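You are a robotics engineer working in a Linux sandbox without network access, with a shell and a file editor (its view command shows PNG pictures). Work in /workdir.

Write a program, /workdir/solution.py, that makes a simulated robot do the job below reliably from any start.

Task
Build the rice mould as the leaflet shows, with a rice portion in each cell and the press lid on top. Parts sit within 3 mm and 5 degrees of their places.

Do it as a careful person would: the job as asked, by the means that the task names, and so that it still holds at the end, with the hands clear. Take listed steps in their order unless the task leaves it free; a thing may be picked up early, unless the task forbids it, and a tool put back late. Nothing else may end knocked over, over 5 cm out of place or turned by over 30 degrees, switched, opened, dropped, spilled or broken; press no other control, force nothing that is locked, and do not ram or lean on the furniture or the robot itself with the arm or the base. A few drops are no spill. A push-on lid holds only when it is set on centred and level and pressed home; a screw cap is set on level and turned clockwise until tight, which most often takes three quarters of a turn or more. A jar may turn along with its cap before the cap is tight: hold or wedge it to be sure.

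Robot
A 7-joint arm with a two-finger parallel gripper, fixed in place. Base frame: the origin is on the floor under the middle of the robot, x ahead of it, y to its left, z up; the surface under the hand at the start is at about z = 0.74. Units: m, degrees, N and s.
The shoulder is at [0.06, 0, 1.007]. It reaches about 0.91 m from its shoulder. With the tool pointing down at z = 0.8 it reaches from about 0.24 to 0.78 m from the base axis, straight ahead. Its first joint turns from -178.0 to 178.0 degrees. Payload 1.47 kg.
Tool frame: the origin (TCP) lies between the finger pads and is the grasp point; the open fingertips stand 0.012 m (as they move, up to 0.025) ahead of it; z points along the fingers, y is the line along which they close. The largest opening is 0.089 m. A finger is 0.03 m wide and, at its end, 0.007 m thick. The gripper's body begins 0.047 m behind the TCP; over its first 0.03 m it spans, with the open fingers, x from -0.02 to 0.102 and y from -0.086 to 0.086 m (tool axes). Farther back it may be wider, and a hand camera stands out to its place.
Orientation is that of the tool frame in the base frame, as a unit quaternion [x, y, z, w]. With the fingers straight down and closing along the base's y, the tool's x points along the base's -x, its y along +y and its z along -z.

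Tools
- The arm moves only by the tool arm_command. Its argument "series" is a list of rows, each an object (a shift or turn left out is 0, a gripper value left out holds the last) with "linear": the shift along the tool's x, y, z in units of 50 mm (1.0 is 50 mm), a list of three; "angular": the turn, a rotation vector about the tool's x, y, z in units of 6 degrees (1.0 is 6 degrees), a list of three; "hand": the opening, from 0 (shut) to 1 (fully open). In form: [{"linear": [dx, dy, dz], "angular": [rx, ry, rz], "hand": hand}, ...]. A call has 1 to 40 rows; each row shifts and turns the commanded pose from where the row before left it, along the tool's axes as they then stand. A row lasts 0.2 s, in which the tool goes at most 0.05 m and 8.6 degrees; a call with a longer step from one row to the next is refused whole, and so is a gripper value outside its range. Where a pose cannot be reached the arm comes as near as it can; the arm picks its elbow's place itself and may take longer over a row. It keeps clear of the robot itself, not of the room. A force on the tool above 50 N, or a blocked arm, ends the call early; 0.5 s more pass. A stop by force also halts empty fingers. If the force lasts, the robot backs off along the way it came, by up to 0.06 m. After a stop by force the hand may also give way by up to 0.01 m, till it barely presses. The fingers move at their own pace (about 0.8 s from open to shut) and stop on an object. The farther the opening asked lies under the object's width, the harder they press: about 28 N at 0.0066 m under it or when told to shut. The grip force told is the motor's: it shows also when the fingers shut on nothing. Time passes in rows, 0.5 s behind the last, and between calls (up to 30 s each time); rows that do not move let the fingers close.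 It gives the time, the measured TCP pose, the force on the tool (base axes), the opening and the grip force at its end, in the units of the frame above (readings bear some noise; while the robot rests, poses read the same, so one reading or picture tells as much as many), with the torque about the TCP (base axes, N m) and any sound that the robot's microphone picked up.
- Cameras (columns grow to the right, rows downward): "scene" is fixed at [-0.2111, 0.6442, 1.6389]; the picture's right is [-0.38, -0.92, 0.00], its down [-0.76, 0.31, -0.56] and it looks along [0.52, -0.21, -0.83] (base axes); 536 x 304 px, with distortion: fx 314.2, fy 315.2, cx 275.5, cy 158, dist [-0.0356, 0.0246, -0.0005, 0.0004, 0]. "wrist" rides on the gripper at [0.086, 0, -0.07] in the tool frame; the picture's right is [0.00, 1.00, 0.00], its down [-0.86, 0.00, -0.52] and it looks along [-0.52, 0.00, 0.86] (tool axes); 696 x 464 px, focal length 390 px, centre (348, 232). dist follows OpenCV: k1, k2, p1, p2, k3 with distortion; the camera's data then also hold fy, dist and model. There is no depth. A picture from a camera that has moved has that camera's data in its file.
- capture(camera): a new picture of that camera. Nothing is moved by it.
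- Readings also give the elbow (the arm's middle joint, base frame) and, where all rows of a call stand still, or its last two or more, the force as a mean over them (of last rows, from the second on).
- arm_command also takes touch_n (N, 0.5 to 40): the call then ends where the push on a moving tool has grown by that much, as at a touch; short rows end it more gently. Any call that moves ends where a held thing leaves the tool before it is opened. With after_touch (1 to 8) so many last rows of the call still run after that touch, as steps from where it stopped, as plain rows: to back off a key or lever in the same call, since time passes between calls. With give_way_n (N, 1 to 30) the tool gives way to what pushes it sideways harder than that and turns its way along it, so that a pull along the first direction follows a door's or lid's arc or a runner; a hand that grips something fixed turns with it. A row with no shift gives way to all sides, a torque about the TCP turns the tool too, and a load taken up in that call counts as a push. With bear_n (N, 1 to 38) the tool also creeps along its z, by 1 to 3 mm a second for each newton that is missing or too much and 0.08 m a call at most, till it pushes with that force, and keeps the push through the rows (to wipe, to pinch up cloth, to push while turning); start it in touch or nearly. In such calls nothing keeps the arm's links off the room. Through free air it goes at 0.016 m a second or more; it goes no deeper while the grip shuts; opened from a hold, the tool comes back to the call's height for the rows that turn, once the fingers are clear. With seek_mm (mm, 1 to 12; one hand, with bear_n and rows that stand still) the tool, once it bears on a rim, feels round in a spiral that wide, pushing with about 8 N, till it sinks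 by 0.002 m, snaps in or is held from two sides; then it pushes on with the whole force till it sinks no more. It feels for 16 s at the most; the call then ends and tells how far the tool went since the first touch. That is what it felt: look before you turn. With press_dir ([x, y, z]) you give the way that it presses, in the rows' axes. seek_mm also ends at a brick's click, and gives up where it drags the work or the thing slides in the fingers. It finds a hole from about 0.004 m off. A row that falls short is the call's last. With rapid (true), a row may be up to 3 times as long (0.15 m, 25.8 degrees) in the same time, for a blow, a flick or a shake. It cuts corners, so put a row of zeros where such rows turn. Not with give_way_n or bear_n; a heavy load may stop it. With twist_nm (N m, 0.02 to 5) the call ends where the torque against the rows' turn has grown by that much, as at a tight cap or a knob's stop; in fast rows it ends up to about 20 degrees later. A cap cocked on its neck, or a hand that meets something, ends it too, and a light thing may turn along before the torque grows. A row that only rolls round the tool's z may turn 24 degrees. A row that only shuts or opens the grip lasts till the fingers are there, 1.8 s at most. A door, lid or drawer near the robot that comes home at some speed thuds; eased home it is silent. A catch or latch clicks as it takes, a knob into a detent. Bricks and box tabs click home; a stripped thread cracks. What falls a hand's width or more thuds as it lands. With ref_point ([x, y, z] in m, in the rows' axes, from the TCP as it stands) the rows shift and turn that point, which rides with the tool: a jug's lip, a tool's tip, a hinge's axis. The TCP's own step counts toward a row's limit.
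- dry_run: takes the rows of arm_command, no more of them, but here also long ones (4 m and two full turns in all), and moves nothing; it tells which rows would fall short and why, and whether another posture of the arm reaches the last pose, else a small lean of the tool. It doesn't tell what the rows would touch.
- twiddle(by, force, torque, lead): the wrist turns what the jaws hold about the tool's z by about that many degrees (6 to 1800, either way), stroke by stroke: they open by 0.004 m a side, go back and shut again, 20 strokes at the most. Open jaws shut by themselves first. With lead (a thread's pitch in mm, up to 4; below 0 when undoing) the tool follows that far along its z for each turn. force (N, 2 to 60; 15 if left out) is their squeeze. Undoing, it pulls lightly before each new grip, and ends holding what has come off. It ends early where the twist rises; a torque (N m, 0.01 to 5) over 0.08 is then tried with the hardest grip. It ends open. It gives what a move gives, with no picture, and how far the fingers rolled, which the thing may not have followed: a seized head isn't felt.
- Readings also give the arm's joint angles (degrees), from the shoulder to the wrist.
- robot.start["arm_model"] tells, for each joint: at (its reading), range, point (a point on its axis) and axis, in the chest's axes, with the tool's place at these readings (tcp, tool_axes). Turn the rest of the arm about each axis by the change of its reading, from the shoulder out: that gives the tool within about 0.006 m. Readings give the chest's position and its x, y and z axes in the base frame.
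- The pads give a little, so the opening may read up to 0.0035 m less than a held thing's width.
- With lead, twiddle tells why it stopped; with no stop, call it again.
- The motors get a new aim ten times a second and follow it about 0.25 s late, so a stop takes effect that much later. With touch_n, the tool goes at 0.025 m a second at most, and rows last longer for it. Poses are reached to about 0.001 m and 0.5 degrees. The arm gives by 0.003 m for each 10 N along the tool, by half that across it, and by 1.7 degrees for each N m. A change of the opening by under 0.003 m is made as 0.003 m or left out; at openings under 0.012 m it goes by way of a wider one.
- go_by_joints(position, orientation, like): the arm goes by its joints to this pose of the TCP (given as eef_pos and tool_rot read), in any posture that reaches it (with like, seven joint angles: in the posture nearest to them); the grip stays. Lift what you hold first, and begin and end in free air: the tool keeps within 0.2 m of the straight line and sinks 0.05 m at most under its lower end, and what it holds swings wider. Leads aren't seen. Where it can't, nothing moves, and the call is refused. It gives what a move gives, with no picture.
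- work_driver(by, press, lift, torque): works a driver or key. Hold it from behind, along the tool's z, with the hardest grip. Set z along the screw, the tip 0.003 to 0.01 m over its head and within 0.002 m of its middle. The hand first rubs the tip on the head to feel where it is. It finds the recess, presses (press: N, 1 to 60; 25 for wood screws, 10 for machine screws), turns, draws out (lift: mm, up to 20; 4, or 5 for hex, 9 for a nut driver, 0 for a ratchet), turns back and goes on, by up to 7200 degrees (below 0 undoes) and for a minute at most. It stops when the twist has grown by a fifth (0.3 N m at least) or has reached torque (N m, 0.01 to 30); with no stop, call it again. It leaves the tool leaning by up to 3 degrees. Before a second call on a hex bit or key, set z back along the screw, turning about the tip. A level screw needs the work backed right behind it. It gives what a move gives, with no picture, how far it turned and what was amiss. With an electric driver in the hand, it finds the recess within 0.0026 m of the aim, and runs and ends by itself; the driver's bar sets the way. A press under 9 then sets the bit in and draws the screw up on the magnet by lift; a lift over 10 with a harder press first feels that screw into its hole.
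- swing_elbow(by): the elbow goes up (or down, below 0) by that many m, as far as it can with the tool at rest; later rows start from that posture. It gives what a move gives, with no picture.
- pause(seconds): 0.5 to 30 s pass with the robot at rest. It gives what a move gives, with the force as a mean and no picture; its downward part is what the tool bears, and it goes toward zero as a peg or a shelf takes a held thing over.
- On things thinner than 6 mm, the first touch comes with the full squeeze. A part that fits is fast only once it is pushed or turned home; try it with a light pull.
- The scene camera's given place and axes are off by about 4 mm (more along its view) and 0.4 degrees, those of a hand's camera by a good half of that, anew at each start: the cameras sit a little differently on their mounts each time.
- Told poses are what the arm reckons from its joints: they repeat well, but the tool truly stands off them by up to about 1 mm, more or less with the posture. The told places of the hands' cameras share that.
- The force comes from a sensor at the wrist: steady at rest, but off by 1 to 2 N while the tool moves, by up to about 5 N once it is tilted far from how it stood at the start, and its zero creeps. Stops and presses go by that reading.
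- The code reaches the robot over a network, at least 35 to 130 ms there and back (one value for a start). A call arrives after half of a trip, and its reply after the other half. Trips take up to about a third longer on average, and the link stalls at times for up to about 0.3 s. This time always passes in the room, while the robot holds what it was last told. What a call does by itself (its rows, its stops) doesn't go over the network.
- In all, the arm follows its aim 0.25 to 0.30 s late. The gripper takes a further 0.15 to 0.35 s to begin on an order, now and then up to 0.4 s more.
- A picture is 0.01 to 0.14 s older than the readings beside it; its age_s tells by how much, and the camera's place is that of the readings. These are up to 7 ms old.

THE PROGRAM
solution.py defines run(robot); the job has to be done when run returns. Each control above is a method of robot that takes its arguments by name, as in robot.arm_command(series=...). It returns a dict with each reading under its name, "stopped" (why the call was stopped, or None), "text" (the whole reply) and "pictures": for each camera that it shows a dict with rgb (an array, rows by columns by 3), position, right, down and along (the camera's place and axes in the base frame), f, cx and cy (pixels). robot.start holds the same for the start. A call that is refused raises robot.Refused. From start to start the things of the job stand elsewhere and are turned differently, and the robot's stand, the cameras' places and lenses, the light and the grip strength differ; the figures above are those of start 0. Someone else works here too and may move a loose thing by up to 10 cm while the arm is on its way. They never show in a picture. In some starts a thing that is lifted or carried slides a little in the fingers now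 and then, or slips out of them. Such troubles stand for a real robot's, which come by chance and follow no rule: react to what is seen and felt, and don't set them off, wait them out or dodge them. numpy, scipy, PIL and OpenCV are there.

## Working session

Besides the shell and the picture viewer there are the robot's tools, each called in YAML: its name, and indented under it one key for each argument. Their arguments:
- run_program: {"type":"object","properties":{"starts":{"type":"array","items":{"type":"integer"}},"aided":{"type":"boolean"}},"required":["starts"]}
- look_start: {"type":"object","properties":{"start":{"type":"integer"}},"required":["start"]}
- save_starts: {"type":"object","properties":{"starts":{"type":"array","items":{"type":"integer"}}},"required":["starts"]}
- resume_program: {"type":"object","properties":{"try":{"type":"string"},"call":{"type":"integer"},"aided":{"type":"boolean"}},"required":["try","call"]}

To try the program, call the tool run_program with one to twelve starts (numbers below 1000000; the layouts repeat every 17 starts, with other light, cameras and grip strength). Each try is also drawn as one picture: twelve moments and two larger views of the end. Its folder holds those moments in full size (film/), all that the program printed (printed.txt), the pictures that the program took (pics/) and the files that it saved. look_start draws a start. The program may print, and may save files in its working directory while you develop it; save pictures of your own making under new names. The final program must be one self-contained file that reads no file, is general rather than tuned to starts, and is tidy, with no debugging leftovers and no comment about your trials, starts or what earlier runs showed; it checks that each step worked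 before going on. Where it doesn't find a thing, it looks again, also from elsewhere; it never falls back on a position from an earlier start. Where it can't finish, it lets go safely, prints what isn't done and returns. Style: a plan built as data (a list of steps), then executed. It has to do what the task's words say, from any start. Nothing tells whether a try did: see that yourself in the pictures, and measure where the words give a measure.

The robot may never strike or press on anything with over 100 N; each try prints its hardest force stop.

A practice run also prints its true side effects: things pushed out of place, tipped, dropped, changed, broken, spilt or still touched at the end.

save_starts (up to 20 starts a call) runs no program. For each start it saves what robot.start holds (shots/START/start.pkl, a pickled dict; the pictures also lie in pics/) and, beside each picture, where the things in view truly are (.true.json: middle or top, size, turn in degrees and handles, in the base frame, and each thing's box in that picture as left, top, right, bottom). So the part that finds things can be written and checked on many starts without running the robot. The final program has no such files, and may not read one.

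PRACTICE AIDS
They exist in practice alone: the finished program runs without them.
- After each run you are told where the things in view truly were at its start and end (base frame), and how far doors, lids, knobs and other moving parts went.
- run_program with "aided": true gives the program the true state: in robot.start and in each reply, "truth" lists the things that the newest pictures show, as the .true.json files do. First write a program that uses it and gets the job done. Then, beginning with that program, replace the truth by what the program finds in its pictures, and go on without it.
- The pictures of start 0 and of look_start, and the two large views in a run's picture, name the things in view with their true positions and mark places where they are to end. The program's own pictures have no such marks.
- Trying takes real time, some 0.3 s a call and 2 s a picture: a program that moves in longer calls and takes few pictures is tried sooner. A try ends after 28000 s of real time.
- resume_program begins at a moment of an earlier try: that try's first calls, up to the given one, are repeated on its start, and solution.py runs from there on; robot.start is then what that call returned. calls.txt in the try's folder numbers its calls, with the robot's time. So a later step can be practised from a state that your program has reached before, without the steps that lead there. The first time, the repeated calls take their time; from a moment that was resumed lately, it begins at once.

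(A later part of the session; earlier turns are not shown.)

```bash
cd /workdir; ls; cat mk.sh; for f in src/10_head.py src/20_shapes.py src/30_view.py; do echo "#### $f"; cat $f; done
```

```text
base.py
core.py
dev.py
exp_head.py
mk.sh
mont.py
pics
runs
shots
solution.py
src
start0
t_cal.py
t_cal2.py
t_cal3.py
t_col.py
v
x_survey.py
cat src/[0-9]*.py > core.py
#### src/10_head.py
"""Build the rice mould: two walls, six dividers, five rice portions and the press lid.

Every part is found and measured with the wrist camera by fitting its known edges to the picture.
The plan is a list of steps; each step looks, acts and checks its result, and is tried again if it failed.
"""
import cv2
import numpy as np
from scipy.ndimage import gaussian_filter1d, maximum_filter1d
from scipy.spatial.transform import Rotation

# Lengths are in metres and angles in degrees. A part's frame lies in the middle of its top face,
# with x along its length and z up; a wall's slots open towards its -y.
TABLE = 0.74
BASE_TOP = TABLE + 0.026
MOULD_TOP = BASE_TOP + 0.040
GROOVE_Y, GROOVE_LENGTH, GROOVE_WIDTH, GROOVE_DEPTH = 0.035, 0.262, 0.0132, 0.010
SLOT_X = 0.046 * (np.arange(6) - 2.5)
SLOT_WIDTH, SLOT_DEPTH = 0.0054, 0.005
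CELL_X = 0.046 * (np.arange(5) - 2.0)
RACK_X = 0.036 * (np.arange(6) - 2.5)
SIZE = {
    "base": (0.296, 0.112, 0.026),
    "wall": (0.260, 0.012, 0.050),
    "divider": (0.066, 0.004, 0.040),
    "rack": (0.220, 0.080, 0.022),
    "rice": (0.051, 0.033, 0.033),
    "lid": (0.260, 0.082, 0.020),
}
HANDLE = (0.100, 0.020, 0.028)
FULL_OPENING = 0.0888
X, Y, Z = np.eye(3)


class Trouble(Exception):
    """Something did not go as it should; the step is begun again with a fresh look."""


# ---------------------------------------------------------------- poses (4 x 4 matrices)

def pose(shift=(0, 0, 0), turn=(0, 0, 0)):
    out = np.eye(4)
    out[:3, :3] = Rotation.from_rotvec(turn, degrees=True).as_matrix()
    out[:3, 3] = shift
    return out


def level(x, y, z, yaw):
    return pose((x, y, z), (0, 0, yaw))


def inverse(frame):
    return np.linalg.inv(frame)


def apply(frame, points):
    return np.asarray(points) @ frame[:3, :3].T + frame[:3, 3]


def turn_of(frame):
    return Rotation.from_matrix(frame[:3, :3]).as_rotvec(degrees=True)


def yaw_of(frame):
    return np.degrees(np.arctan2(frame[1, 0], frame[0, 0]))


def wrap(angle, period=360.0):
    return (angle + period / 2) % period - period / 2


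def raised(frame, height):
    return pose((0, 0, height)) @ frame


def gap(a, b):
    """Level distance between the origins of two frames."""
    return float(np.linalg.norm(a[:2, 3] - b[:2, 3]))


HALF_TURN = pose(turn=(0, 0, 180))
DOWN = pose(turn=(180, 0, 0))
MOUNT = pose((0.0856, 0, -0.0703), (0, -31.14, 0)) @ pose(turn=(0, 0, 90))

#### src/20_shapes.py

# ---------------------------------------------------------------- shapes of the parts

# What an edge parts: wood or green from its background, a lit top from a hollow, a white top from anything.
WOOD, GREEN, LIT, WHITE = range(4)
EDGE_POINT = np.dtype([("at", float, 3), ("along", float, 3), ("face", float, 3), ("side", float, 3),
                       ("look", int), ("outline", bool), ("round", float), ("weight", float)])


def edge(start, end, face, side, look, outline=False, rounding=0.0, step=0.004, weight=1.0):
    """Points on the edge between two faces. An outline edge counts only where it bounds the silhouette."""
    start, end = np.array(start, float), np.array(end, float)
    length = np.linalg.norm(end - start)
    count = max(2, int(length / step))
    margin = min(0.002 / length, 0.35)
    points = np.zeros(count, EDGE_POINT)
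    points["at"] = start + np.linspace(margin, 1 - margin, count)[:, None] * (end - start)
    points["along"], points["face"], points["side"] = (end - start) / length, face, side
    points["look"], points["outline"], points["round"], points["weight"] = look, outline, rounding, weight
    return points


def rim(corners, look, **options):
    """The edges of a top face, which lies to the left of the way from corner to corner."""
    corners = np.array([(x, y, 0.0) for x, y in corners])
    out = []
    for start, end in zip(corners, np.roll(corners, -1, axis=0)):
        side = np.cross(end - start, Z)
        short = np.linalg.norm(side) < 0.02
        out.append(edge(start, end, Z, side / np.linalg.norm(side), look, weight=2.0 if short else 1.0, **options))
    return out


def rectangle(length, width, x=0.0, y=0.0):
    return [(x + a * length / 2, y + b * width / 2) for a, b in ((-1, -1), (1, -1), (1, 1), (-1, 1))]


def box_outline(size, look, rounding, step):
    half, middle = np.array(size) / 2 - rounding, -Z * size[2] / 2
    out = []
    for along, first, second in ((X, Y, Z), (Y, Z, X), (Z, X, Y)):
        for face in (first, -first):
            for side in (second, -second):
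                at = middle + half * (face + side)
                out.append(edge(at - half * along, at + half * along, face, side, look, True, rounding, step))
    return out


def wall_corners():
    length, width, _ = np.array(SIZE["wall"]) / 2
    corners = [(-length, -width)]
    for x in SLOT_X:
        left, right, bottom = x - SLOT_WIDTH / 2, x + SLOT_WIDTH / 2, SLOT_DEPTH - width
        corners += [(left, -width), (left, bottom), (right, bottom), (right, -width)]
    return corners + [(length, -width), (length, width), (-length, width)]


def make_edges():
    grooves = [rim(rectangle(GROOVE_LENGTH, GROOVE_WIDTH, y=y)[::-1], LIT) for y in (-GROOVE_Y, GROOVE_Y)]
    edges = {
        "base": rim(rectangle(*SIZE["base"][:2]), WOOD, outline=True) + grooves[0] + grooves[1],
        "wall": rim(wall_corners(), WHITE),
        "divider": box_outline(SIZE["divider"], GREEN, 0.0007, 0.002),
        "rack": box_outline(SIZE["rack"], WOOD, 0.0005, 0.004),
        "lid": box_outline(SIZE["lid"], WOOD, 0.001, 0.004),
    }
    return {kind: np.concatenate(parts) for kind, parts in edges.items()}


EDGES = make_edges()
OUTLINES = {kind: np.concatenate(rim(rectangle(*SIZE[kind][:2]), WOOD)) for kind in ("wall", "rack", "lid")}
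OUTLINES["base"] = EDGES["base"]


class Part:
    def __init__(self, kind, frame):
        self.kind, self.frame = kind, frame

    def boxes(self):
        """The solids of the part as (frame of the middle, half size)."""
        size = np.array(SIZE[self.kind])
        out = [(self.frame @ pose(-Z * size[2] / 2), size / 2)]
        if self.kind == "lid":
            out.append((self.frame @ pose(Z * HANDLE[2] / 2), np.array(HANDLE) / 2))
        return out


def box_corners(frame, half):
    return apply(frame, np.array([(a, b, c) for a in (-1, 1) for b in (-1, 1) for c in (-1, 1)]) * half)


def fingertip(opening):
    """How far the fingertips stand ahead of the TCP: the fingers swing back as they open."""
    return float(np.interp(opening, [0, 0.013, 0.033, 0.053, 0.07, 0.089], [0.0242, 0.0251, 0.0247, 0.022, 0.0183, 0.0122]))


def finger_boxes(tool, opening):
    """Tips, pads and links of the two fingers."""
    tip = fingertip(opening)
    out = []
    for sign in (-1, 1):
        for width, thickness, low, high in ((0.030, 0.007, 0, 0.018), (0.032, 0.014, 0.018, 0.045), (0.036, 0.027, 0.043, 0.065)):
            middle = (0, sign * (opening + thickness) / 2, tip - (low + high) / 2)
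            out.append((tool @ pose(middle), np.array([width, thickness, high - low]) / 2))
    return out

#### src/30_view.py

# ---------------------------------------------------------------- pictures and edge fitting

def camera_frame(picture):
    frame = np.eye(4)
    axes = np.column_stack([picture["right"], picture["down"], picture["along"]])
    frame[:3, :3], frame[:3, 3] = Rotation.from_matrix(axes).as_matrix(), picture["position"]
    return frame


def ramp(value, low, high):
    return np.clip((value - low) / (high - low), 0, 1)


class View:
    """A wrist picture with the table's colour cast taken out, and the pixels that the fingers leave free."""

    def __init__(self, picture, correction, opening):
        self.told = camera_frame(picture)
        self.tool = self.told @ inverse(MOUNT)
        self.camera = self.told @ correction
        self.focal, self.centre = picture["f"], np.array([picture["cx"], picture["cy"]]) - 0.5
        rgb = np.asarray(picture["rgb"], np.float32)
        some = rgb[::4, ::4].reshape(-1, 3) + 1
        grey = some[(some.min(1) > 0.78 * some.max(1)) & (some.min(1) > 50) & (some.max(1) < 245)]
        if len(grey) < 300:
            grey = np.full((1, 3), 128, np.float32)
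        self.rgb = rgb / np.median(grey / grey.mean(1, keepdims=True), axis=0)
        self.grey = float(np.median(grey))
        covered = np.zeros(rgb.shape[:2], np.uint8)
        for frame, half in finger_boxes(self.tool, opening):
            self.paint(covered, box_corners(frame, half))
        for sign in (-1, 1):
            link = [(x, sign * y, z) for x in (-0.02, 0.02) for y, z in
                    ((opening / 2 + 0.02, fingertip(opening) - 0.045), (opening / 2 + 0.035, -0.05), (0.02, -0.05))]
            self.paint(covered, apply(self.tool, link))
        self.free = cv2.dilate(covered, np.ones((9, 9), np.uint8)) == 0
        self.free[:2], self.free[-2:], self.free[:, :2], self.free[:, -2:] = False, False, False, False

    def project(self, points):
        local = apply(inverse(self.camera), points)
        return self.centre + self.focal * local[..., :2] / np.maximum(local[..., 2:], 1e-3)

    def ground(self, pixels, height):
        """Where the rays through these pixels meet a level plane."""
        flat = (np.asarray(pixels, float) - self.centre) / self.focal
        rays = np.concatenate([flat, np.ones_like(flat[..., :1])], -1) @ self.camera[:3, :3].T
        return self.camera[:3, 3] + rays * (height - self.camera[2, 3]) / np.minimum(rays[..., 2:], -0.05)

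    def paint(self, mask, points):
        hull = cv2.convexHull(np.clip(self.project(points), -5000, 5000).round().astype(np.int32))
        cv2.fillConvexPoly(mask, hull, 1)

    def sample(self, image, pixels):
        pixels = np.asarray(pixels, np.float32)
        grid = pixels.reshape(len(pixels), -1, 2)
        out = cv2.remap(image, grid[..., 0], grid[..., 1], cv2.INTER_LINEAR, borderMode=cv2.BORDER_REPLICATE)
        return out.reshape(pixels.shape[:-1] + image.shape[2:])

    def shows(self, points, boxes=()):
        """Which points lie in the free picture with none of the boxes in front of them."""
        pixel = np.clip(self.project(points).round(), 0, np.array(self.free.shape[::-1]) - 1).astype(int)
        seen = self.free[pixel[..., 1], pixel[..., 0]]
        for frame, half in boxes:
            eye = apply(inverse(frame), self.camera[:3, 3])
            rays = apply(inverse(frame), points) - eye + 1e-9
            near, far = (-half - eye) / rays, (half - eye) / rays
            enter, leave = np.minimum(near, far).max(-1), np.maximum(near, far).min(-1)
            seen &= ~((enter < leave) & (enter < 0.995) & (leave > 0))
        return seen

    def colour(self, kind):
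        """How much each pixel looks like that kind of part, from 0 to 1."""
        smooth = cv2.GaussianBlur(self.rgb, (0, 0), 1.0) + 4
        red, green, blue = np.log(smooth).transpose(2, 0, 1)
        warm, yellow, light = red - green, green - blue, smooth.mean(2) / self.grey
        if kind == "divider":
            like = ramp(-warm, 0.15, 0.3) * ramp(yellow, 0.05, 0.2)
        elif kind in ("base", "lid"):
            like = ramp(warm, 0.1, 0.22) * ramp(-warm, -0.8, -0.65) * ramp(yellow / np.maximum(warm, 0.1), 0.2, 0.45)
        elif kind == "rack":
            like = ramp(yellow, 0.12, 0.25) * ramp(yellow - warm, -0.02, 0.1)
        else:
            like = ramp(light, 0.95, 1.3) * ramp(-np.abs(warm), -0.2, -0.12) * ramp(-np.abs(yellow), -0.3, -0.2)
        return (like * self.free).astype(np.float32)


class Scan:
    """Edge strength along short lines across each visible edge point of a part."""

    STEP = 0.5

    def __init__(self, view, part, others, reach):
        points = EDGES[part.kind]
        eye = apply(inverse(part.frame), view.camera[:3, 3]) - points["at"]
        face, side = (points["face"] * eye).sum(1) > 0, (points["side"] * eye).sum(1) > 0
        points = points[np.where(points["outline"], face != side, face)]
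        boxes = [(frame, half + 0.0005) for other in others for frame, half in other.boxes()] + part.boxes()[1:]
        points = points[view.shows(apply(part.frame, points["at"]), boxes)]
        self.points, self.view = points, view
        if len(points) < 4:
            return
        to_camera = inverse(view.camera) @ part.frame
        local = apply(to_camera, points["at"])
        pixel = view.centre + view.focal * local[:, :2] / local[:, 2:]
        # Pixel shift per shift of the point, in the camera's axes.
        slope = np.concatenate([np.tile(np.eye(2), (len(local), 1, 1)), -(local[:, :2] / local[:, 2:])[..., None]], 2)
        slope *= (view.focal / local[:, 2])[:, None, None]
        along = np.einsum("nij,nj->ni", slope, points["along"] @ to_camera[:3, :3].T)
        along /= np.linalg.norm(along, axis=1, keepdims=True) + 1e-9
        across = along[:, ::-1] * (1, -1)
        outward = (points["side"] + points["face"] * points["outline"][:, None]) @ to_camera[:3, :3].T
        across *= np.where(np.einsum("ni,nij,nj->n", across, slope, outward) < 0, -1, 1)[:, None]
        pull = np.einsum("ni,nij->nj", across, slope)
        pixel += across * (points["round"] * np.linalg.norm(pull, axis=1))[:, None]
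        self.scale = float(np.median(view.focal / local[:, 2]))
        in_part = pull @ to_camera[:3, :3]
        self.by_part = np.hstack([in_part, np.radians(np.cross(points["at"], in_part))])
        self.by_camera = -np.hstack([pull, np.radians(np.cross(local, pull))])
        span = np.ceil(min(reach * self.scale, 90) + 6)
        self.offsets = np.arange(-span, span + 0.1, self.STEP)
        line = pixel[:, None] + self.offsets[:, None] * across[:, None]
        rgb = sum(view.sample(view.rgb, line + shift * along[:, None]) for shift in (-1, 0, 1)) / 3
        change = gaussian_filter1d(rgb, 1.3, axis=1, order=1) / self.STEP
        logs = np.log(gaussian_filter1d(rgb, 1.5, axis=1) + 8)
        red, green, blue = (np.roll(logs, 4, axis=1) - np.roll(logs, -4, axis=1)).transpose(2, 0, 1)
        lighter = (red + green + blue) / 3
        gates = np.stack([ramp(red - blue, 0.03, 0.15), ramp(green - red, 0.03, 0.15), ramp(lighter, 0.0, 0.06),
                          0.5 + 0.5 * ramp(lighter, 0.0, 0.06)])
        self.sharp = np.linalg.norm(change, axis=2) / np.sqrt(3)
        self.strength = self.sharp * gates[points["look"], np.arange(len(points))]
        self.strength *= view.sample(view.free.astype(np.float32), line) > 0.99
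        self.strength[:, :4] = self.strength[:, -4:] = 0

    def scores(self, changes, slack):
        """How well the edges match after each of these changes of the part's pose."""
        good = self.strength / (self.strength + 5) * self.points["weight"][:, None]
        good = maximum_filter1d(good, 2 * int(slack * self.scale / self.STEP) + 1, axis=1)
        index = (changes @ self.by_part.T - self.offsets[0]) / self.STEP
        index = np.clip(index.round().astype(int), 0, len(self.offsets) - 1)
        return good[np.arange(len(good)), index].sum(1)

    def nearest(self, window):
        """The offset of the best edge within the window, in pixels, and how far it is trusted."""
        peak = (self.sharp >= np.roll(self.sharp, 1, 1)) & (self.sharp > np.roll(self.sharp, -1, 1))
        liking = self.strength * peak * np.exp(-0.5 * (self.offsets / window) ** 2) * (np.abs(self.offsets) <= 1.5 * window)
        best, row = np.clip(liking.argmax(1), 1, len(self.offsets) - 2), np.arange(len(liking))
        before, at, after = (self.sharp[row, best + k] for k in (-1, 0, 1))
        offset = self.offsets[best] + self.STEP * np.clip(0.5 * (before - after) / np.minimum(before - 2 * at + after, -1e-6), -1, 1)
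        trust = ramp(self.strength[row, best], 1.5, 5.0) * (liking[row, best] > 0)
        return np.where(trust > 0, offset, 0.0), trust


def scans_of(views, part, others, reach):
    scans = [Scan(view, part, others, reach) for view in views]
    return [scan for scan in scans if len(scan.points) >= 4]


def robust_step(rows, offsets, trust, spread, moved, window):
    """Least-squares change that cancels the offsets, held to the starting point by the spread of each unknown."""
    free = spread > 0
    step, weights = np.zeros(len(spread)), trust.copy()
    for _ in range(4):
        weighted = rows[:, free] * spread[free] * weights[:, None]
        normal = weighted.T @ (rows[:, free] * spread[free]) + np.eye(free.sum())
        step[free] = spread[free] * np.linalg.solve(normal, weighted.T @ offsets - moved[free] / spread[free])
        weights = trust / (1 + ((offsets - rows @ step) / (0.3 * window)) ** 2) ** 2
    return step


LEVEL = (0.01, 0.01, 0, 0, 0, 3.0)


def fit(views, part, others=(), reach=0.004, spread=LEVEL, search=(0, 1, 5)):
    """Move the part onto its edges in the pictures. Returns the share of its visible edges that then match.

    A grid over the three pose components named by search, as wide as reach, comes first; then all
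    components with a spread above zero are refined.
    """
    arm = max(SIZE[part.kind]) / 2
    grid = np.stack(np.meshgrid(*[np.linspace(-1, 1, 13)] * 3), -1).reshape(-1, 3)
    while reach > 0.0012:
        scans = scans_of(views, part, others, 2 * reach)
        if not scans:
            return 0.0
        changes = np.zeros((len(grid), 6))
        changes[:, search] = grid * reach
        changes[:, 3:] = np.degrees(changes[:, 3:] / arm)
        scores = sum(scan.scores(changes, reach / 10) for scan in scans) * (1 - 0.01 * (grid ** 2).sum(1))
        best = changes[scores.argmax()]
        part.frame = part.frame @ pose(best[:3], best[3:])
        reach /= 3
    moved = np.zeros(6)
    for window in (3.0, 2.0, 1.5, 1.5, 0):
        scans = scans_of(views, part, others, 0)
        if not scans:
            return 0.0
        offsets, trust = (np.concatenate(found) for found in zip(*[scan.nearest(window or 1.5) for scan in scans]))
        weights = np.concatenate([scan.points["weight"] for scan in scans])
        if not window:
            return float((weights * trust * (np.abs(offsets) < 1.2)).sum() / max(weights.sum(), 30))
        step = robust_step(np.vstack([scan.by_part for scan in scans]), offsets, trust * weights,
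                           np.array(spread, float), moved, window)
        part.frame, moved = part.frame @ pose(step[:3], step[3:]), moved + step


def calibrate(views, base, correction):
    """The camera's offset from its told place, from pictures of the base at several turns of the hand."""
    spread = np.array([0.003] * 3 + [0.3] * 3 + list(LEVEL))
    moved = np.zeros(12)
    for window in (14.0, 8.0, 4.0, 2.0, 1.5, 1.5):
        scans = scans_of(views, base, (), 1.5 * window / 1500)
        offsets, trust = (np.concatenate(found) for found in zip(*[scan.nearest(window) for scan in scans]))
        step = robust_step(np.vstack([np.hstack([scan.by_camera, scan.by_part]) for scan in scans]),
                           offsets, trust, spread, moved, window)
        correction, moved = correction @ pose(step[:3], step[3:6]), moved + step
        base.frame = base.frame @ pose(step[6:9], step[9:])
        for view in views:
            view.camera = view.told @ correction
    return correction
```

```bash
cd /workdir; for f in src/40_find.py src/50_arm.py x_survey.py dev.py mont.py; do echo "#### $f"; cat $f; done
```

```text
#### src/40_find.py

# ---------------------------------------------------------------- finding parts anywhere in a picture

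class Plan:
    """A picture spread out on a level plane, as if seen from straight above."""

    def __init__(self, view, height, grain):
        rows, columns = view.free.shape
        border = view.ground([(0, 0), (columns, 0), (0, rows), (columns, rows)], height)[:, :2]
        eye = view.camera[:2, 3]
        self.low = np.maximum(border.min(0), eye - 0.5)
        high = np.minimum(border.max(0), eye + 0.5)
        xs, ys = (np.arange(a, max(b, a + 2 * grain), grain) for a, b in zip(self.low, high))
        points = np.stack([*np.meshgrid(xs, ys), np.full((len(ys), len(xs)), height)], -1)
        self.pixels, self.view, self.grain = view.project(points), view, grain
        self.free = self.spread(view.free.astype(np.float32)) > 0.99

    def spread(self, image):
        return self.view.sample(image, self.pixels)

    def place(self, column, row):
        return self.low + self.grain * np.array([column, row])


def candidates(view, kind, height, count):
    """Level poses at which the outline of the part's top face lies best on edges of the part's colour."""
    plan = Plan(view, height, 0.002)
    rgb = cv2.GaussianBlur(plan.spread(cv2.GaussianBlur(view.rgb, (0, 0), 0.8)), (0, 0), 0.6)
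    dx, dy = (cv2.Sobel(rgb, cv2.CV_32F, *order) / 8 for order in ((1, 0), (0, 1)))
    cosine, sine = (dx * dx - dy * dy).sum(2), 2 * (dx * dy).sum(2)
    strength = np.hypot(cosine, sine)
    weight = cv2.dilate(plan.spread(view.colour(kind)), np.ones((5, 5))) * cv2.erode(plan.free.astype(np.uint8), np.ones((5, 5)))
    if not weight.any():
        return []
    cosine, sine = (weight * part / (strength + 60) for part in (cosine, sine))
    points = OUTLINES[kind]
    half = int(np.hypot(*SIZE[kind][:2]) / 2 / plan.grain) + 4
    best, best_yaw = np.zeros(weight.shape, np.float32), np.zeros(weight.shape)
    for yaw in np.arange(0, 180, 2.0):
        turned = pose(turn=(0, 0, yaw))
        cell = (apply(turned, points["at"])[:, :2] / plan.grain).round().astype(int) + half
        side = apply(turned, points["side"])
        score = 0
        for image, share in ((cosine, side[:, 0] ** 2 - side[:, 1] ** 2), (sine, 2 * side[:, 0] * side[:, 1])):
            kernel = np.zeros((2 * half + 1,) * 2, np.float32)
            np.add.at(kernel, (cell[:, 1], cell[:, 0]), share * points["weight"])
            score = score + cv2.filter2D(image, -1, cv2.GaussianBlur(kernel, (0, 0), 0.7), borderType=cv2.BORDER_CONSTANT)
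        best_yaw[score > best] = yaw
        best = np.maximum(best, score)
    best /= points["weight"].sum()
    found = []
    while len(found) < count and best.max() > 0.12:
        row, column = np.unravel_index(best.argmax(), best.shape)
        found.append(level(*plan.place(column, row), height, best_yaw[row, column]))
        along = np.array([np.cos(np.radians(best_yaw[row, column])), np.sin(np.radians(best_yaw[row, column]))]) * 15
        ends = [tuple(int(v) for v in np.array([column, row]) + sign * along) for sign in (-1, 1)]
        cv2.line(best, *ends, 0, 7)
    return found


def colour_share(view, part):
    """How much of the part's top face shows the part's colour, and how much of that face is in view."""
    length, width, _ = SIZE[part.kind]
    face = np.array([(a * length, b * width, 0) for a in np.linspace(-0.46, 0.46, 17) for b in (-0.2, 0.0, 0.25)])
    points = apply(part.frame, face)
    seen = view.shows(points)
    if not seen.any():
        return 0.0, 0.0
    return float(view.sample(view.colour(part.kind), view.project(points[seen])).mean()), float(seen.mean())


def slots_show(view, wall):
    """How much darker the wall's slots are than its top beside them."""
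    at = np.array([(x, (SLOT_DEPTH - SIZE["wall"][1]) / 2, 0) for x in SLOT_X])
    points = apply(wall.frame, np.stack([at - 0.008 * X, at, at + 0.008 * X], 1))
    seen = view.shows(points).all(1)
    if not seen.any():
        return 0.0
    light = view.sample(view.rgb, view.project(points[seen])).mean(2)
    return float(np.median(np.abs(np.log(light[:, [0, 2]].mean(1) / (light[:, 1] + 1)))))


def dividers_in(rack):
    return [Part("divider", rack.frame @ level(x, 0, 0.030, 90)) for x in RACK_X]


def search(view, kind, others=()):
    """All parts of that kind that stand on the table in this picture, the surest first, as (quality, part)."""
    found = []
    for frame in candidates(view, kind, TABLE + SIZE[kind][2], 10 if kind == "wall" else 4):
        for start in (frame, frame @ HALF_TURN) if kind == "wall" else (frame,):
            part = Part(kind, start)
            hidden_by = list(others) + (dividers_in(part) if kind == "rack" else [])
            quality = fit([view], part, hidden_by, reach=0.012)
            share, in_view = colour_share(view, part)
            if kind == "wall":
                quality *= ramp(slots_show(view, part), 0.03, 0.12)
            if quality > 0.55 and share > 0.6 and in_view > 0.55:
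                found.append((quality * (0.5 + 0.5 * in_view), part))
    return distinct(found)


def distinct(found):
    """The surest of each group of findings that overlap."""
    kept = []
    for quality, part in sorted(found, key=lambda item: -item[0]):
        length, width, _ = SIZE[part.kind]
        offsets = [np.abs((inverse(other.frame) @ part.frame)[:2, 3]) for _, other in kept]
        if not any(dx < 0.8 * length and dy < max(0.8 * width, 0.022) for dx, dy in offsets):
            kept.append((quality, part))
    return kept


def rice_mask(view):
    """Pixels of rice: pale, a little yellow, and grainy."""
    smooth = cv2.GaussianBlur(view.rgb, (0, 0), 1.0) + 4
    red, green, blue = np.log(smooth).transpose(2, 0, 1)
    pale = (red - green < 0.3) & (red - green > -0.12) & (red - blue > 0.06) & (green - blue < 0.33) & (smooth[..., 1] > 0.5 * view.grey)
    return (pale & view.free).astype(np.uint8)


def search_rice(view, height=TABLE + 0.020):
    """Rice portions that lie free and whole in this picture, as (quality, part)."""
    mask = rice_mask(view)
    size = 2 * int(0.004 * view.focal / (view.camera[2, 3] - height)) + 1
    disc = cv2.getStructuringElement(cv2.MORPH_ELLIPSE, (size, size))
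    mask = cv2.morphologyEx(cv2.morphologyEx(mask, cv2.MORPH_CLOSE, np.ones((3, 3))), cv2.MORPH_OPEN, disc)
    light = view.rgb.mean(2)
    grain = np.abs(cv2.GaussianBlur(light, (0, 0), 0.7) - cv2.GaussianBlur(light, (0, 0), 2.5))
    found = []
    for contour in cv2.findContours(mask, cv2.RETR_EXTERNAL, cv2.CHAIN_APPROX_NONE)[0]:
        outline = view.ground(cv2.convexHull(contour)[:, 0], height)
        moments = cv2.moments(outline[:, :2].astype(np.float32) * 1000)
        if not 700 < moments["m00"] < 3200:
            continue
        middle = np.array([moments["m10"] / moments["m00"] / 1000, moments["m01"] / moments["m00"] / 1000, height])
        ray = middle - view.camera[:3, 3]
        # The portion's height stretches its outline along the line of sight.
        lean = ray[:2] / ray[2]
        extent = np.array([[moments["mu20"], moments["mu11"]], [moments["mu11"], moments["mu02"]]]) / moments["m00"]
        values, axes = np.linalg.eigh(extent - 75 * np.outer(lean, lean))
        blob = cv2.drawContours(np.zeros_like(mask), [contour], 0, 1, -1)
        whole = view.free[cv2.dilate(blob, np.ones((5, 5))) > 0].all()
        inner = cv2.erode(blob, disc) > 0
        if whole and inner.any() and 45 < values[0] < 130 and 125 < values[1] < 290 and np.median(grain[inner]) > 1.5:
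            frame = level(*middle[:2], height + SIZE["rice"][2] / 2, np.degrees(np.arctan2(axes[1, 1], axes[0, 1])))
            found.append((1 / (1 + lean @ lean), Part("rice", frame)))
    return found

#### src/50_arm.py

# ---------------------------------------------------------------- the arm

class Joints:
    """The arm's own model, to choose postures with the elbow up and to tell what is in reach."""

    def __init__(self, start):
        model = start["arm_model"]
        chest = np.array(start["chest position"])
        self.zero, self.limits = np.radians(model["at"]), np.array(model["range"])
        self.axes = np.array(model["axis"]) / np.linalg.norm(model["axis"], axis=1, keepdims=True)
        self.points = np.array(model["point"]) + chest
        self.tool = pose(np.array(model["tcp"]) + chest)
        self.tool[:3, :3] = Rotation.from_matrix(np.array(model["tool_axes"]).T).as_matrix()
        self.shoulder = self.points[1]
        self.full_stretch = np.linalg.norm(np.diff(self.points[[1, 3, 5]], axis=0), axis=1).sum()

    def forward(self, angles):
        turns = Rotation.from_rotvec(self.axes * (angles - self.zero)[:, None]).as_matrix()
        frame, axes, points = np.eye(4), [], []
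        for turn, axis, point in zip(turns, self.axes, self.points):
            axes.append(frame[:3, :3] @ axis)
            points.append(apply(frame, point))
            joint = np.eye(4)
            joint[:3, :3], joint[:3, 3] = turn, point - turn @ point
            frame = frame @ joint
        return frame @ self.tool, np.array(axes), np.array(points)

    def bearing(self, point):
        return np.degrees(np.arctan2(point[1] - self.shoulder[1], point[0] - self.shoulder[0]))

    def radius(self, point):
        return float(np.linalg.norm(point[:2] - self.shoulder[:2]))

    def at(self, bearing, radius, height):
        return np.array([*(self.shoulder[:2] + radius * level(0, 0, 0, bearing)[:2, 0]), height])

    def solve(self, target, swing):
        """Joint angles for the pose with the third joint at swing, or None if there are none with some margin."""
        bearing = self.bearing(target[:3, 3])
        angles = np.radians([bearing - swing, 10, swing, 90, 0, 75, wrap(bearing - yaw_of(target))])
        for _ in range(40):
            tool, axes, points = self.forward(angles)
            miss = np.r_[target[:3, 3] - tool[:3, 3], 0.3 * np.radians(turn_of(target @ inverse(tool)))]
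            if np.linalg.norm(miss) < 1e-4:
                degrees = np.degrees(angles)
                degrees[6] = wrap(degrees[6])
                inside = np.all((degrees > self.limits[:, 0] + 8) & (degrees < self.limits[:, 1] - 8))
                bent = np.linalg.norm(points[5] - self.shoulder) < self.full_stretch - 0.006
                return degrees if inside and bent else None
            slopes = np.vstack([np.cross(axes, tool[:3, 3] - points).T, 0.3 * axes.T])
            slopes[:, 2] = 0
            step = slopes.T @ np.linalg.solve(slopes @ slopes.T + 1e-4 * np.eye(6), miss)
            angles = angles + step * min(1.0, 0.4 / (np.abs(step).max() + 1e-9))
        return None

    def posture(self, target):
        for swing in (0, 30, -30, 60, -60):
            angles = self.solve(target, swing)
            if angles is not None:
                return angles
        return None

    def strain(self, *targets):
        """A cost for poses near the end of the last joint's range; infinite if one is out of reach."""
        postures = [self.posture(target) for target in targets]
        if any(angles is None for angles in postures):
            return np.inf
        return sum(abs(angles[2]) + abs(angles[6]) / 20 + max(0.0, abs(angles[6]) - 130) for angles in postures)


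class Arm:
    """Moves the tool and keeps track of the commanded pose, which each row builds on."""

    def __init__(self, robot):
        self.robot, self.joints = robot, Joints(robot.start)
        self.reading = robot.start
        self.aim = self.measured()
        self.correction = np.eye(4)
        self.offsets = [self.aim[:3, 3] - (camera_frame(robot.start["pictures"]["wrist"]) @ inverse(MOUNT))[:3, 3]]
        self.settled = self.free = True

    def measured(self):
        frame = pose(self.reading["eef_pos"])
        frame[:3, :3] = Rotation.from_quat(self.reading["tool_rot"]).as_matrix()
        return frame

    @property
    def offset(self):
        """The steady difference between the arm's own coordinates and those of its camera."""
        return pose(np.mean(self.offsets, axis=0))

    @property
    def tool(self):
        return inverse(self.offset) @ self.measured()

    @property
    def goal(self):
        return inverse(self.offset) @ self.aim

    @property
    def opening(self):
        return self.reading["grip_width"]

    def run_rows(self, rows, aims, **options):
        """Send rows. Returns why they were cut short, or None."""
        before = self.aim
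        self.reading = self.robot.arm_command(series=rows, **options)
        self.settled, self.free, stopped = False, not options, self.reading["stopped"]
        self.aim = aims[-1]
        if stopped or "bear_n" in options:
            now = self.measured()
            self.aim = now
            if stopped and "as was asked" in stopped:
                line = np.array([before] + aims)[:, :3, 3]
                line = np.concatenate([np.linspace(a, b, 40) for a, b in zip(line, line[1:])])
                nearest = np.linalg.norm(line - now[:3, 3], axis=1).argmin()
                self.aim = aims[nearest // 40].copy()
                self.aim[:3, 3] = line[nearest]
        return stopped

    def move(self, *targets, step=0.04, turn=7.0, opening=None, rest=0, **options):
        """Go through these tool poses in straight lines, step metres and turn degrees a row at most."""
        aims, last = [], self.aim
        for target in targets:
            target = self.offset @ target
            change = inverse(last) @ target
            count = int(np.ceil(max(np.linalg.norm(change[:3, 3]) / step, np.linalg.norm(turn_of(change)) / turn, 1e-6)))
            aims += [last @ pose(change[:3, 3] * k / count, turn_of(change) * k / count) for k in range(1, count + 1)]
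            last = target
        aims += [last] * rest
        for first in range(0, len(aims), 40):
            batch = aims[first:first + 40]
            changes = [inverse(a) @ b for a, b in zip([self.aim] + batch, batch)]
            rows = [{"linear": (c[:3, 3] / 0.05).tolist(), "angular": (turn_of(c) / 6).tolist()} for c in changes]
            if opening is not None:
                rows[0]["hand"] = min(opening / FULL_OPENING, 1.0)
            stopped = self.run_rows(rows, batch, **options)
            if stopped:
                return stopped
        self.settled = rest >= 2
        return None

    def grip(self, opening):
        self.run_rows([{"hand": min(opening / FULL_OPENING, 1.0)}], [self.aim])

    def swing(self, target):
        """Go to the pose by the joints, into the posture with the elbow up."""
        target = self.offset @ target
        angles = self.joints.posture(target)
        if angles is None:
            raise Trouble("a pose is out of reach")
        self.reading = self.robot.go_by_joints(position=target[:3, 3].tolist(), like=angles.tolist(),
                                               orientation=Rotation.from_matrix(target[:3, :3]).as_quat().tolist())
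        self.settled, self.free, self.aim = False, True, target
        if self.reading["stopped"]:
            self.aim = self.measured()
            raise Trouble("the arm was stopped on its way: " + self.reading["stopped"])

    def look(self):
        if not self.settled:
            self.reading, self.settled = self.robot.pause(seconds=0.5), True
        view = View(self.robot.capture(camera="wrist")["pictures"]["wrist"], self.correction, self.opening)
        self.offsets.append(self.measured()[:3, 3] - view.tool[:3, 3])
        return view

#### x_survey.py

def run(robot):
    arm=Arm(robot); J=arm.joints
    sc=robot.start['pictures']['scene']; mid=sc['position']+sc['along']*(TABLE-sc['position'][2])/sc['along'][2]
    b0=J.bearing(mid); print('bearing',b0,mid)
    for db in (-44,-15,15,44):
        cam=J.at(b0+db,0.56,1.20)
        T=pose(cam,(0,0,b0+db))@DOWN@pose(turn=(0,24,0))@pose(-MOUNT[:3,3])
        arm.swing(T); v=arm.look(); d=inverse(arm.aim)@arm.measured()
        print(arm.reading['t'],(d[:3,3]*1000).round(2),(turn_of(inverse(arm.aim)@v.tool)).round(2),(arm.offsets[-1]*1000).round(2),arm.reading['joint angles'])
#### dev.py
import json,cv2,numpy as np,glob
def load(f):
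    f=f.replace('.png','').replace('.json','')
    p=json.load(open(f+'.json')); p['rgb']=cv2.imread(f+'.png')[:,:,::-1].copy()
    for k in ('position','right','down','along'): p[k]=np.array(p[k])
    return p
def proj(p,X):
    d=X-p['position']; z=d@p['along']
    return np.stack([p['cx']+p['f']*(d@p['right'])/z,p['cy']+p['f']*(d@p['down'])/z],-1)
def rect(p,c,yaw,z,xr,yr,res):
    a=np.radians(yaw); u=np.array([np.cos(a),np.sin(a),0]); v=np.array([-np.sin(a),np.cos(a),0])
    xs=np.arange(xr[0],xr[1],res); ys=np.arange(yr[1],yr[0],-res)
    X=np.array([c[0],c[1],z])+xs[None,:,None]*u+ys[:,None,None]*v
    uv=proj(p,X).astype(np.float32)
    im=cv2.remap(p['rgb'][:,:,::-1].copy(),uv[...,0],uv[...,1],cv2.INTER_CUBIC)
    for x in np.arange(np.ceil(xr[0]*100),xr[1]*100):
        i=int(round((x/100-xr[0])/res)); cv2.line(im,(i,0),(i,6),(0,255,255)); 
        if x%2==0: cv2.putText(im,str(int(x*10)),(i-8,18),0,0.35,(0,255,255))
    for y in np.arange(np.ceil(yr[0]*100),yr[1]*100):
        j=int(round((yr[1]-y/100)/res)); cv2.line(im,(0,j),(6,j),(0,255,255)); cv2.putText(im,str(int(y*10)),(8,j+4),0,0.35,(0,255,255))
    return im
def draw(view,parts,others=(),sc=1.0,win=1.5):
    import core as C
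    im=np.clip(view.rgb[:,:,::-1],0,255).astype(np.uint8).copy(); im[~view.free]=im[~view.free]//2+np.array([60,0,0],np.uint8)
    im=cv2.resize(im,None,fx=sc,fy=sc,interpolation=cv2.INTER_CUBIC)
    for p in parts:
        if p.kind not in C.EDGES:
            for q in view.project(C.box_corners(*p.boxes()[0])): cv2.circle(im,tuple(((q+.5)*sc-.5).round().astype(int)),2,(255,0,255),-1)
            continue
        s=C.Scan(view,p,[o for o in others if o is not p],0)
        if len(s.points)<4: continue
        o,t=s.nearest(win); uv=view.project(C.apply(p.frame,s.points['at']))
        for q,oo,tt in zip(uv,o,t):
            cv2.circle(im,tuple(((q+.5)*sc-.5).round().astype(int)),1,(0,255,0) if tt>.5 and abs(oo)<1.2 else (0,0,255),-1)
    return im
def tile(ims,cols):
    ims=list(ims)
    while len(ims)%cols: ims.append(ims[0]*0)
    return np.vstack([np.hstack(ims[i:i+cols]) for i in range(0,len(ims),cols)])
#### mont.py
import sys,cv2,numpy as np
out=sys.argv[1]; cols=int(sys.argv[2]); sc=float(sys.argv[3]); fs=sys.argv[4:]
ims=[]
for f in fs:
    im=cv2.imread(f); im=cv2.resize(im,None,fx=sc,fy=sc,interpolation=cv2.INTER_CUBIC if sc>1 else cv2.INTER_AREA)
    cv2.putText(im,'/'.join(f.split('/')[-3::2]),(4,14),0,0.45,(0,255,255),1); ims.append(im)
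H=max(i.shape[0] for i in ims);W=max(i.shape[1] for i in ims)
ims=[cv2.copyMakeBorder(i,0,H-i.shape[0],0,W-i.shape[1],0) for i in ims]
while len(ims)%cols: ims.append(ims[0]*0)
cv2.imwrite(out,np.vstack([np.hstack(ims[i:i+cols]) for i in range(0,len(ims),cols)]))
```

```bash
cd /workdir; ls runs runs/007_start0/pics; cat shots/0/pics/000_scene.true.json | head -c 2500; python mont.py v/a.png 4 0.6 runs/007_start{0,6,9,12}/pics/*wrist.png; ls shots/0/pics
```

```text
runs:
002_start9
003_start5
004_start8
005_start8
007_start0
007_start1
007_start10
007_start12
007_start3
007_start6
007_start7
007_start9

runs/007_start0/pics:
000_scene.json
000_scene.png
000_wrist.json
000_wrist.png
003_wrist.json
003_wrist.png
007_wrist.json
007_wrist.png
010_wrist.json
010_wrist.png
014_wrist.json
014_wrist.png
{"time_s": 0.0, "things": [{"name": "mould base", "centre": [0.353, 0.315, 0.753], "size": [0.304, 0.12, 0.026], "yaw": -56.0, "tilt": 0, "foot_top_z": [0.74, 0.766], "box": [261, 111, 334, 188]}, {"name": "slotted wall", "centre": [0.33, 0.713, 0.765], "size": [0.26, 0.012, 0.05], "yaw": -55.0, "tilt": 0, "foot_top_z": [0.74, 0.79], "box": [156, 155, 218, 225]}, {"name": "slotted wall", "centre": [0.261, 0.631, 0.765], "size": [0.26, 0.012, 0.05], "yaw": 149.0, "tilt": 0, "foot_top_z": [0.74, 0.79], "box": [206, 159, 232, 241]}, {"name": "divider", "centre": [0.121, 0.64, 0.772], "size": [0.004, 0.066, 0.04], "yaw": -46.0, "tilt": 0, "foot_top_z": [0.752, 0.792], "box": [220, 231, 242, 245]}, {"name": "divider", "centre": [0.146, 0.614, 0.772], "size": [0.004, 0.066, 0.04], "yaw": -46.0, "tilt": 0, "foot_top_z": [0.752, 0.792], "box": [227, 220, 248, 235]}, {"name": "divider", "centre": [0.171, 0.588, 0.772], "size": [0.004, 0.066, 0.04], "yaw": -46.0, "tilt": 0, "foot_top_z":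 [0.752, 0.792], "box": [232, 210, 254, 224]}, {"name": "divider", "centre": [0.196, 0.562, 0.772], "size": [0.004, 0.066, 0.04], "yaw": -46.0, "tilt": 0, "foot_top_z": [0.752, 0.792], "box": [238, 200, 259, 213]}, {"name": "divider", "centre": [0.221, 0.536, 0.772], "size": [0.004, 0.066, 0.04], "yaw": -46.0, "tilt": 0, "foot_top_z": [0.752, 0.792], "box": [243, 190, 264, 204]}, {"name": "divider", "centre": [0.246, 0.51, 0.772], "size": [0.004, 0.066, 0.04], "yaw": -46.0, "tilt": 0, "foot_top_z": [0.752, 0.792], "box": [249, 180, 268, 194]}, {"name": "rice portion", "centre": [0.645, 0.139, 0.76], "size": [0.033, 0.051, 0.033], "yaw": -18.0, "tilt": 0, "foot_top_z": [0.744, 0.777], "box": [302, 75, 314, 83]}, {"name": "rice portion", "centre": [0.711, 0.117, 0.76], "size": [0.033, 0.051, 0.033], "yaw": -18.0, "tilt": 0, "foot_top_z": [0.744, 0.777], "box": [300, 63, 312, 72]}, {"name": "rice portion", "centre": [0.778, 0.096, 0.76], "size": [0.033, 0.051, 0.033], "yaw": -18.0, "tilt": 0, "foot_top_z": [0.744, 0.777], "box": [298, 53, 303, 62]}, {"name": "rice portion", "centre": [0.703, 0.206, 0.76], "size": [0.033, 0.051, 0.033], "yaw": -18.0, "tilt": 0, "foot_top_z": [0.744, 0.777], "box": [281, 70, 294, 79]}, {"name": "rice portion", "centre": [0.77, 0.185, 0.76], "size": [0.033, 0.051, 0.033], "yaw": -18.0, "tilt": 0, "foot_top_z": [0.744, 0.777], "box": [280, 59, 292, 67]}, {"name": "press lid", "centre": [0.536, 0.483, 0.764], "size": [0.26, 0.082, 0.048], "yaw": 118.0, "tilt000_scene.json
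000_scene.png
000_scene.true.json
000_wrist.json
000_wrist.png
000_wrist.true.json
```

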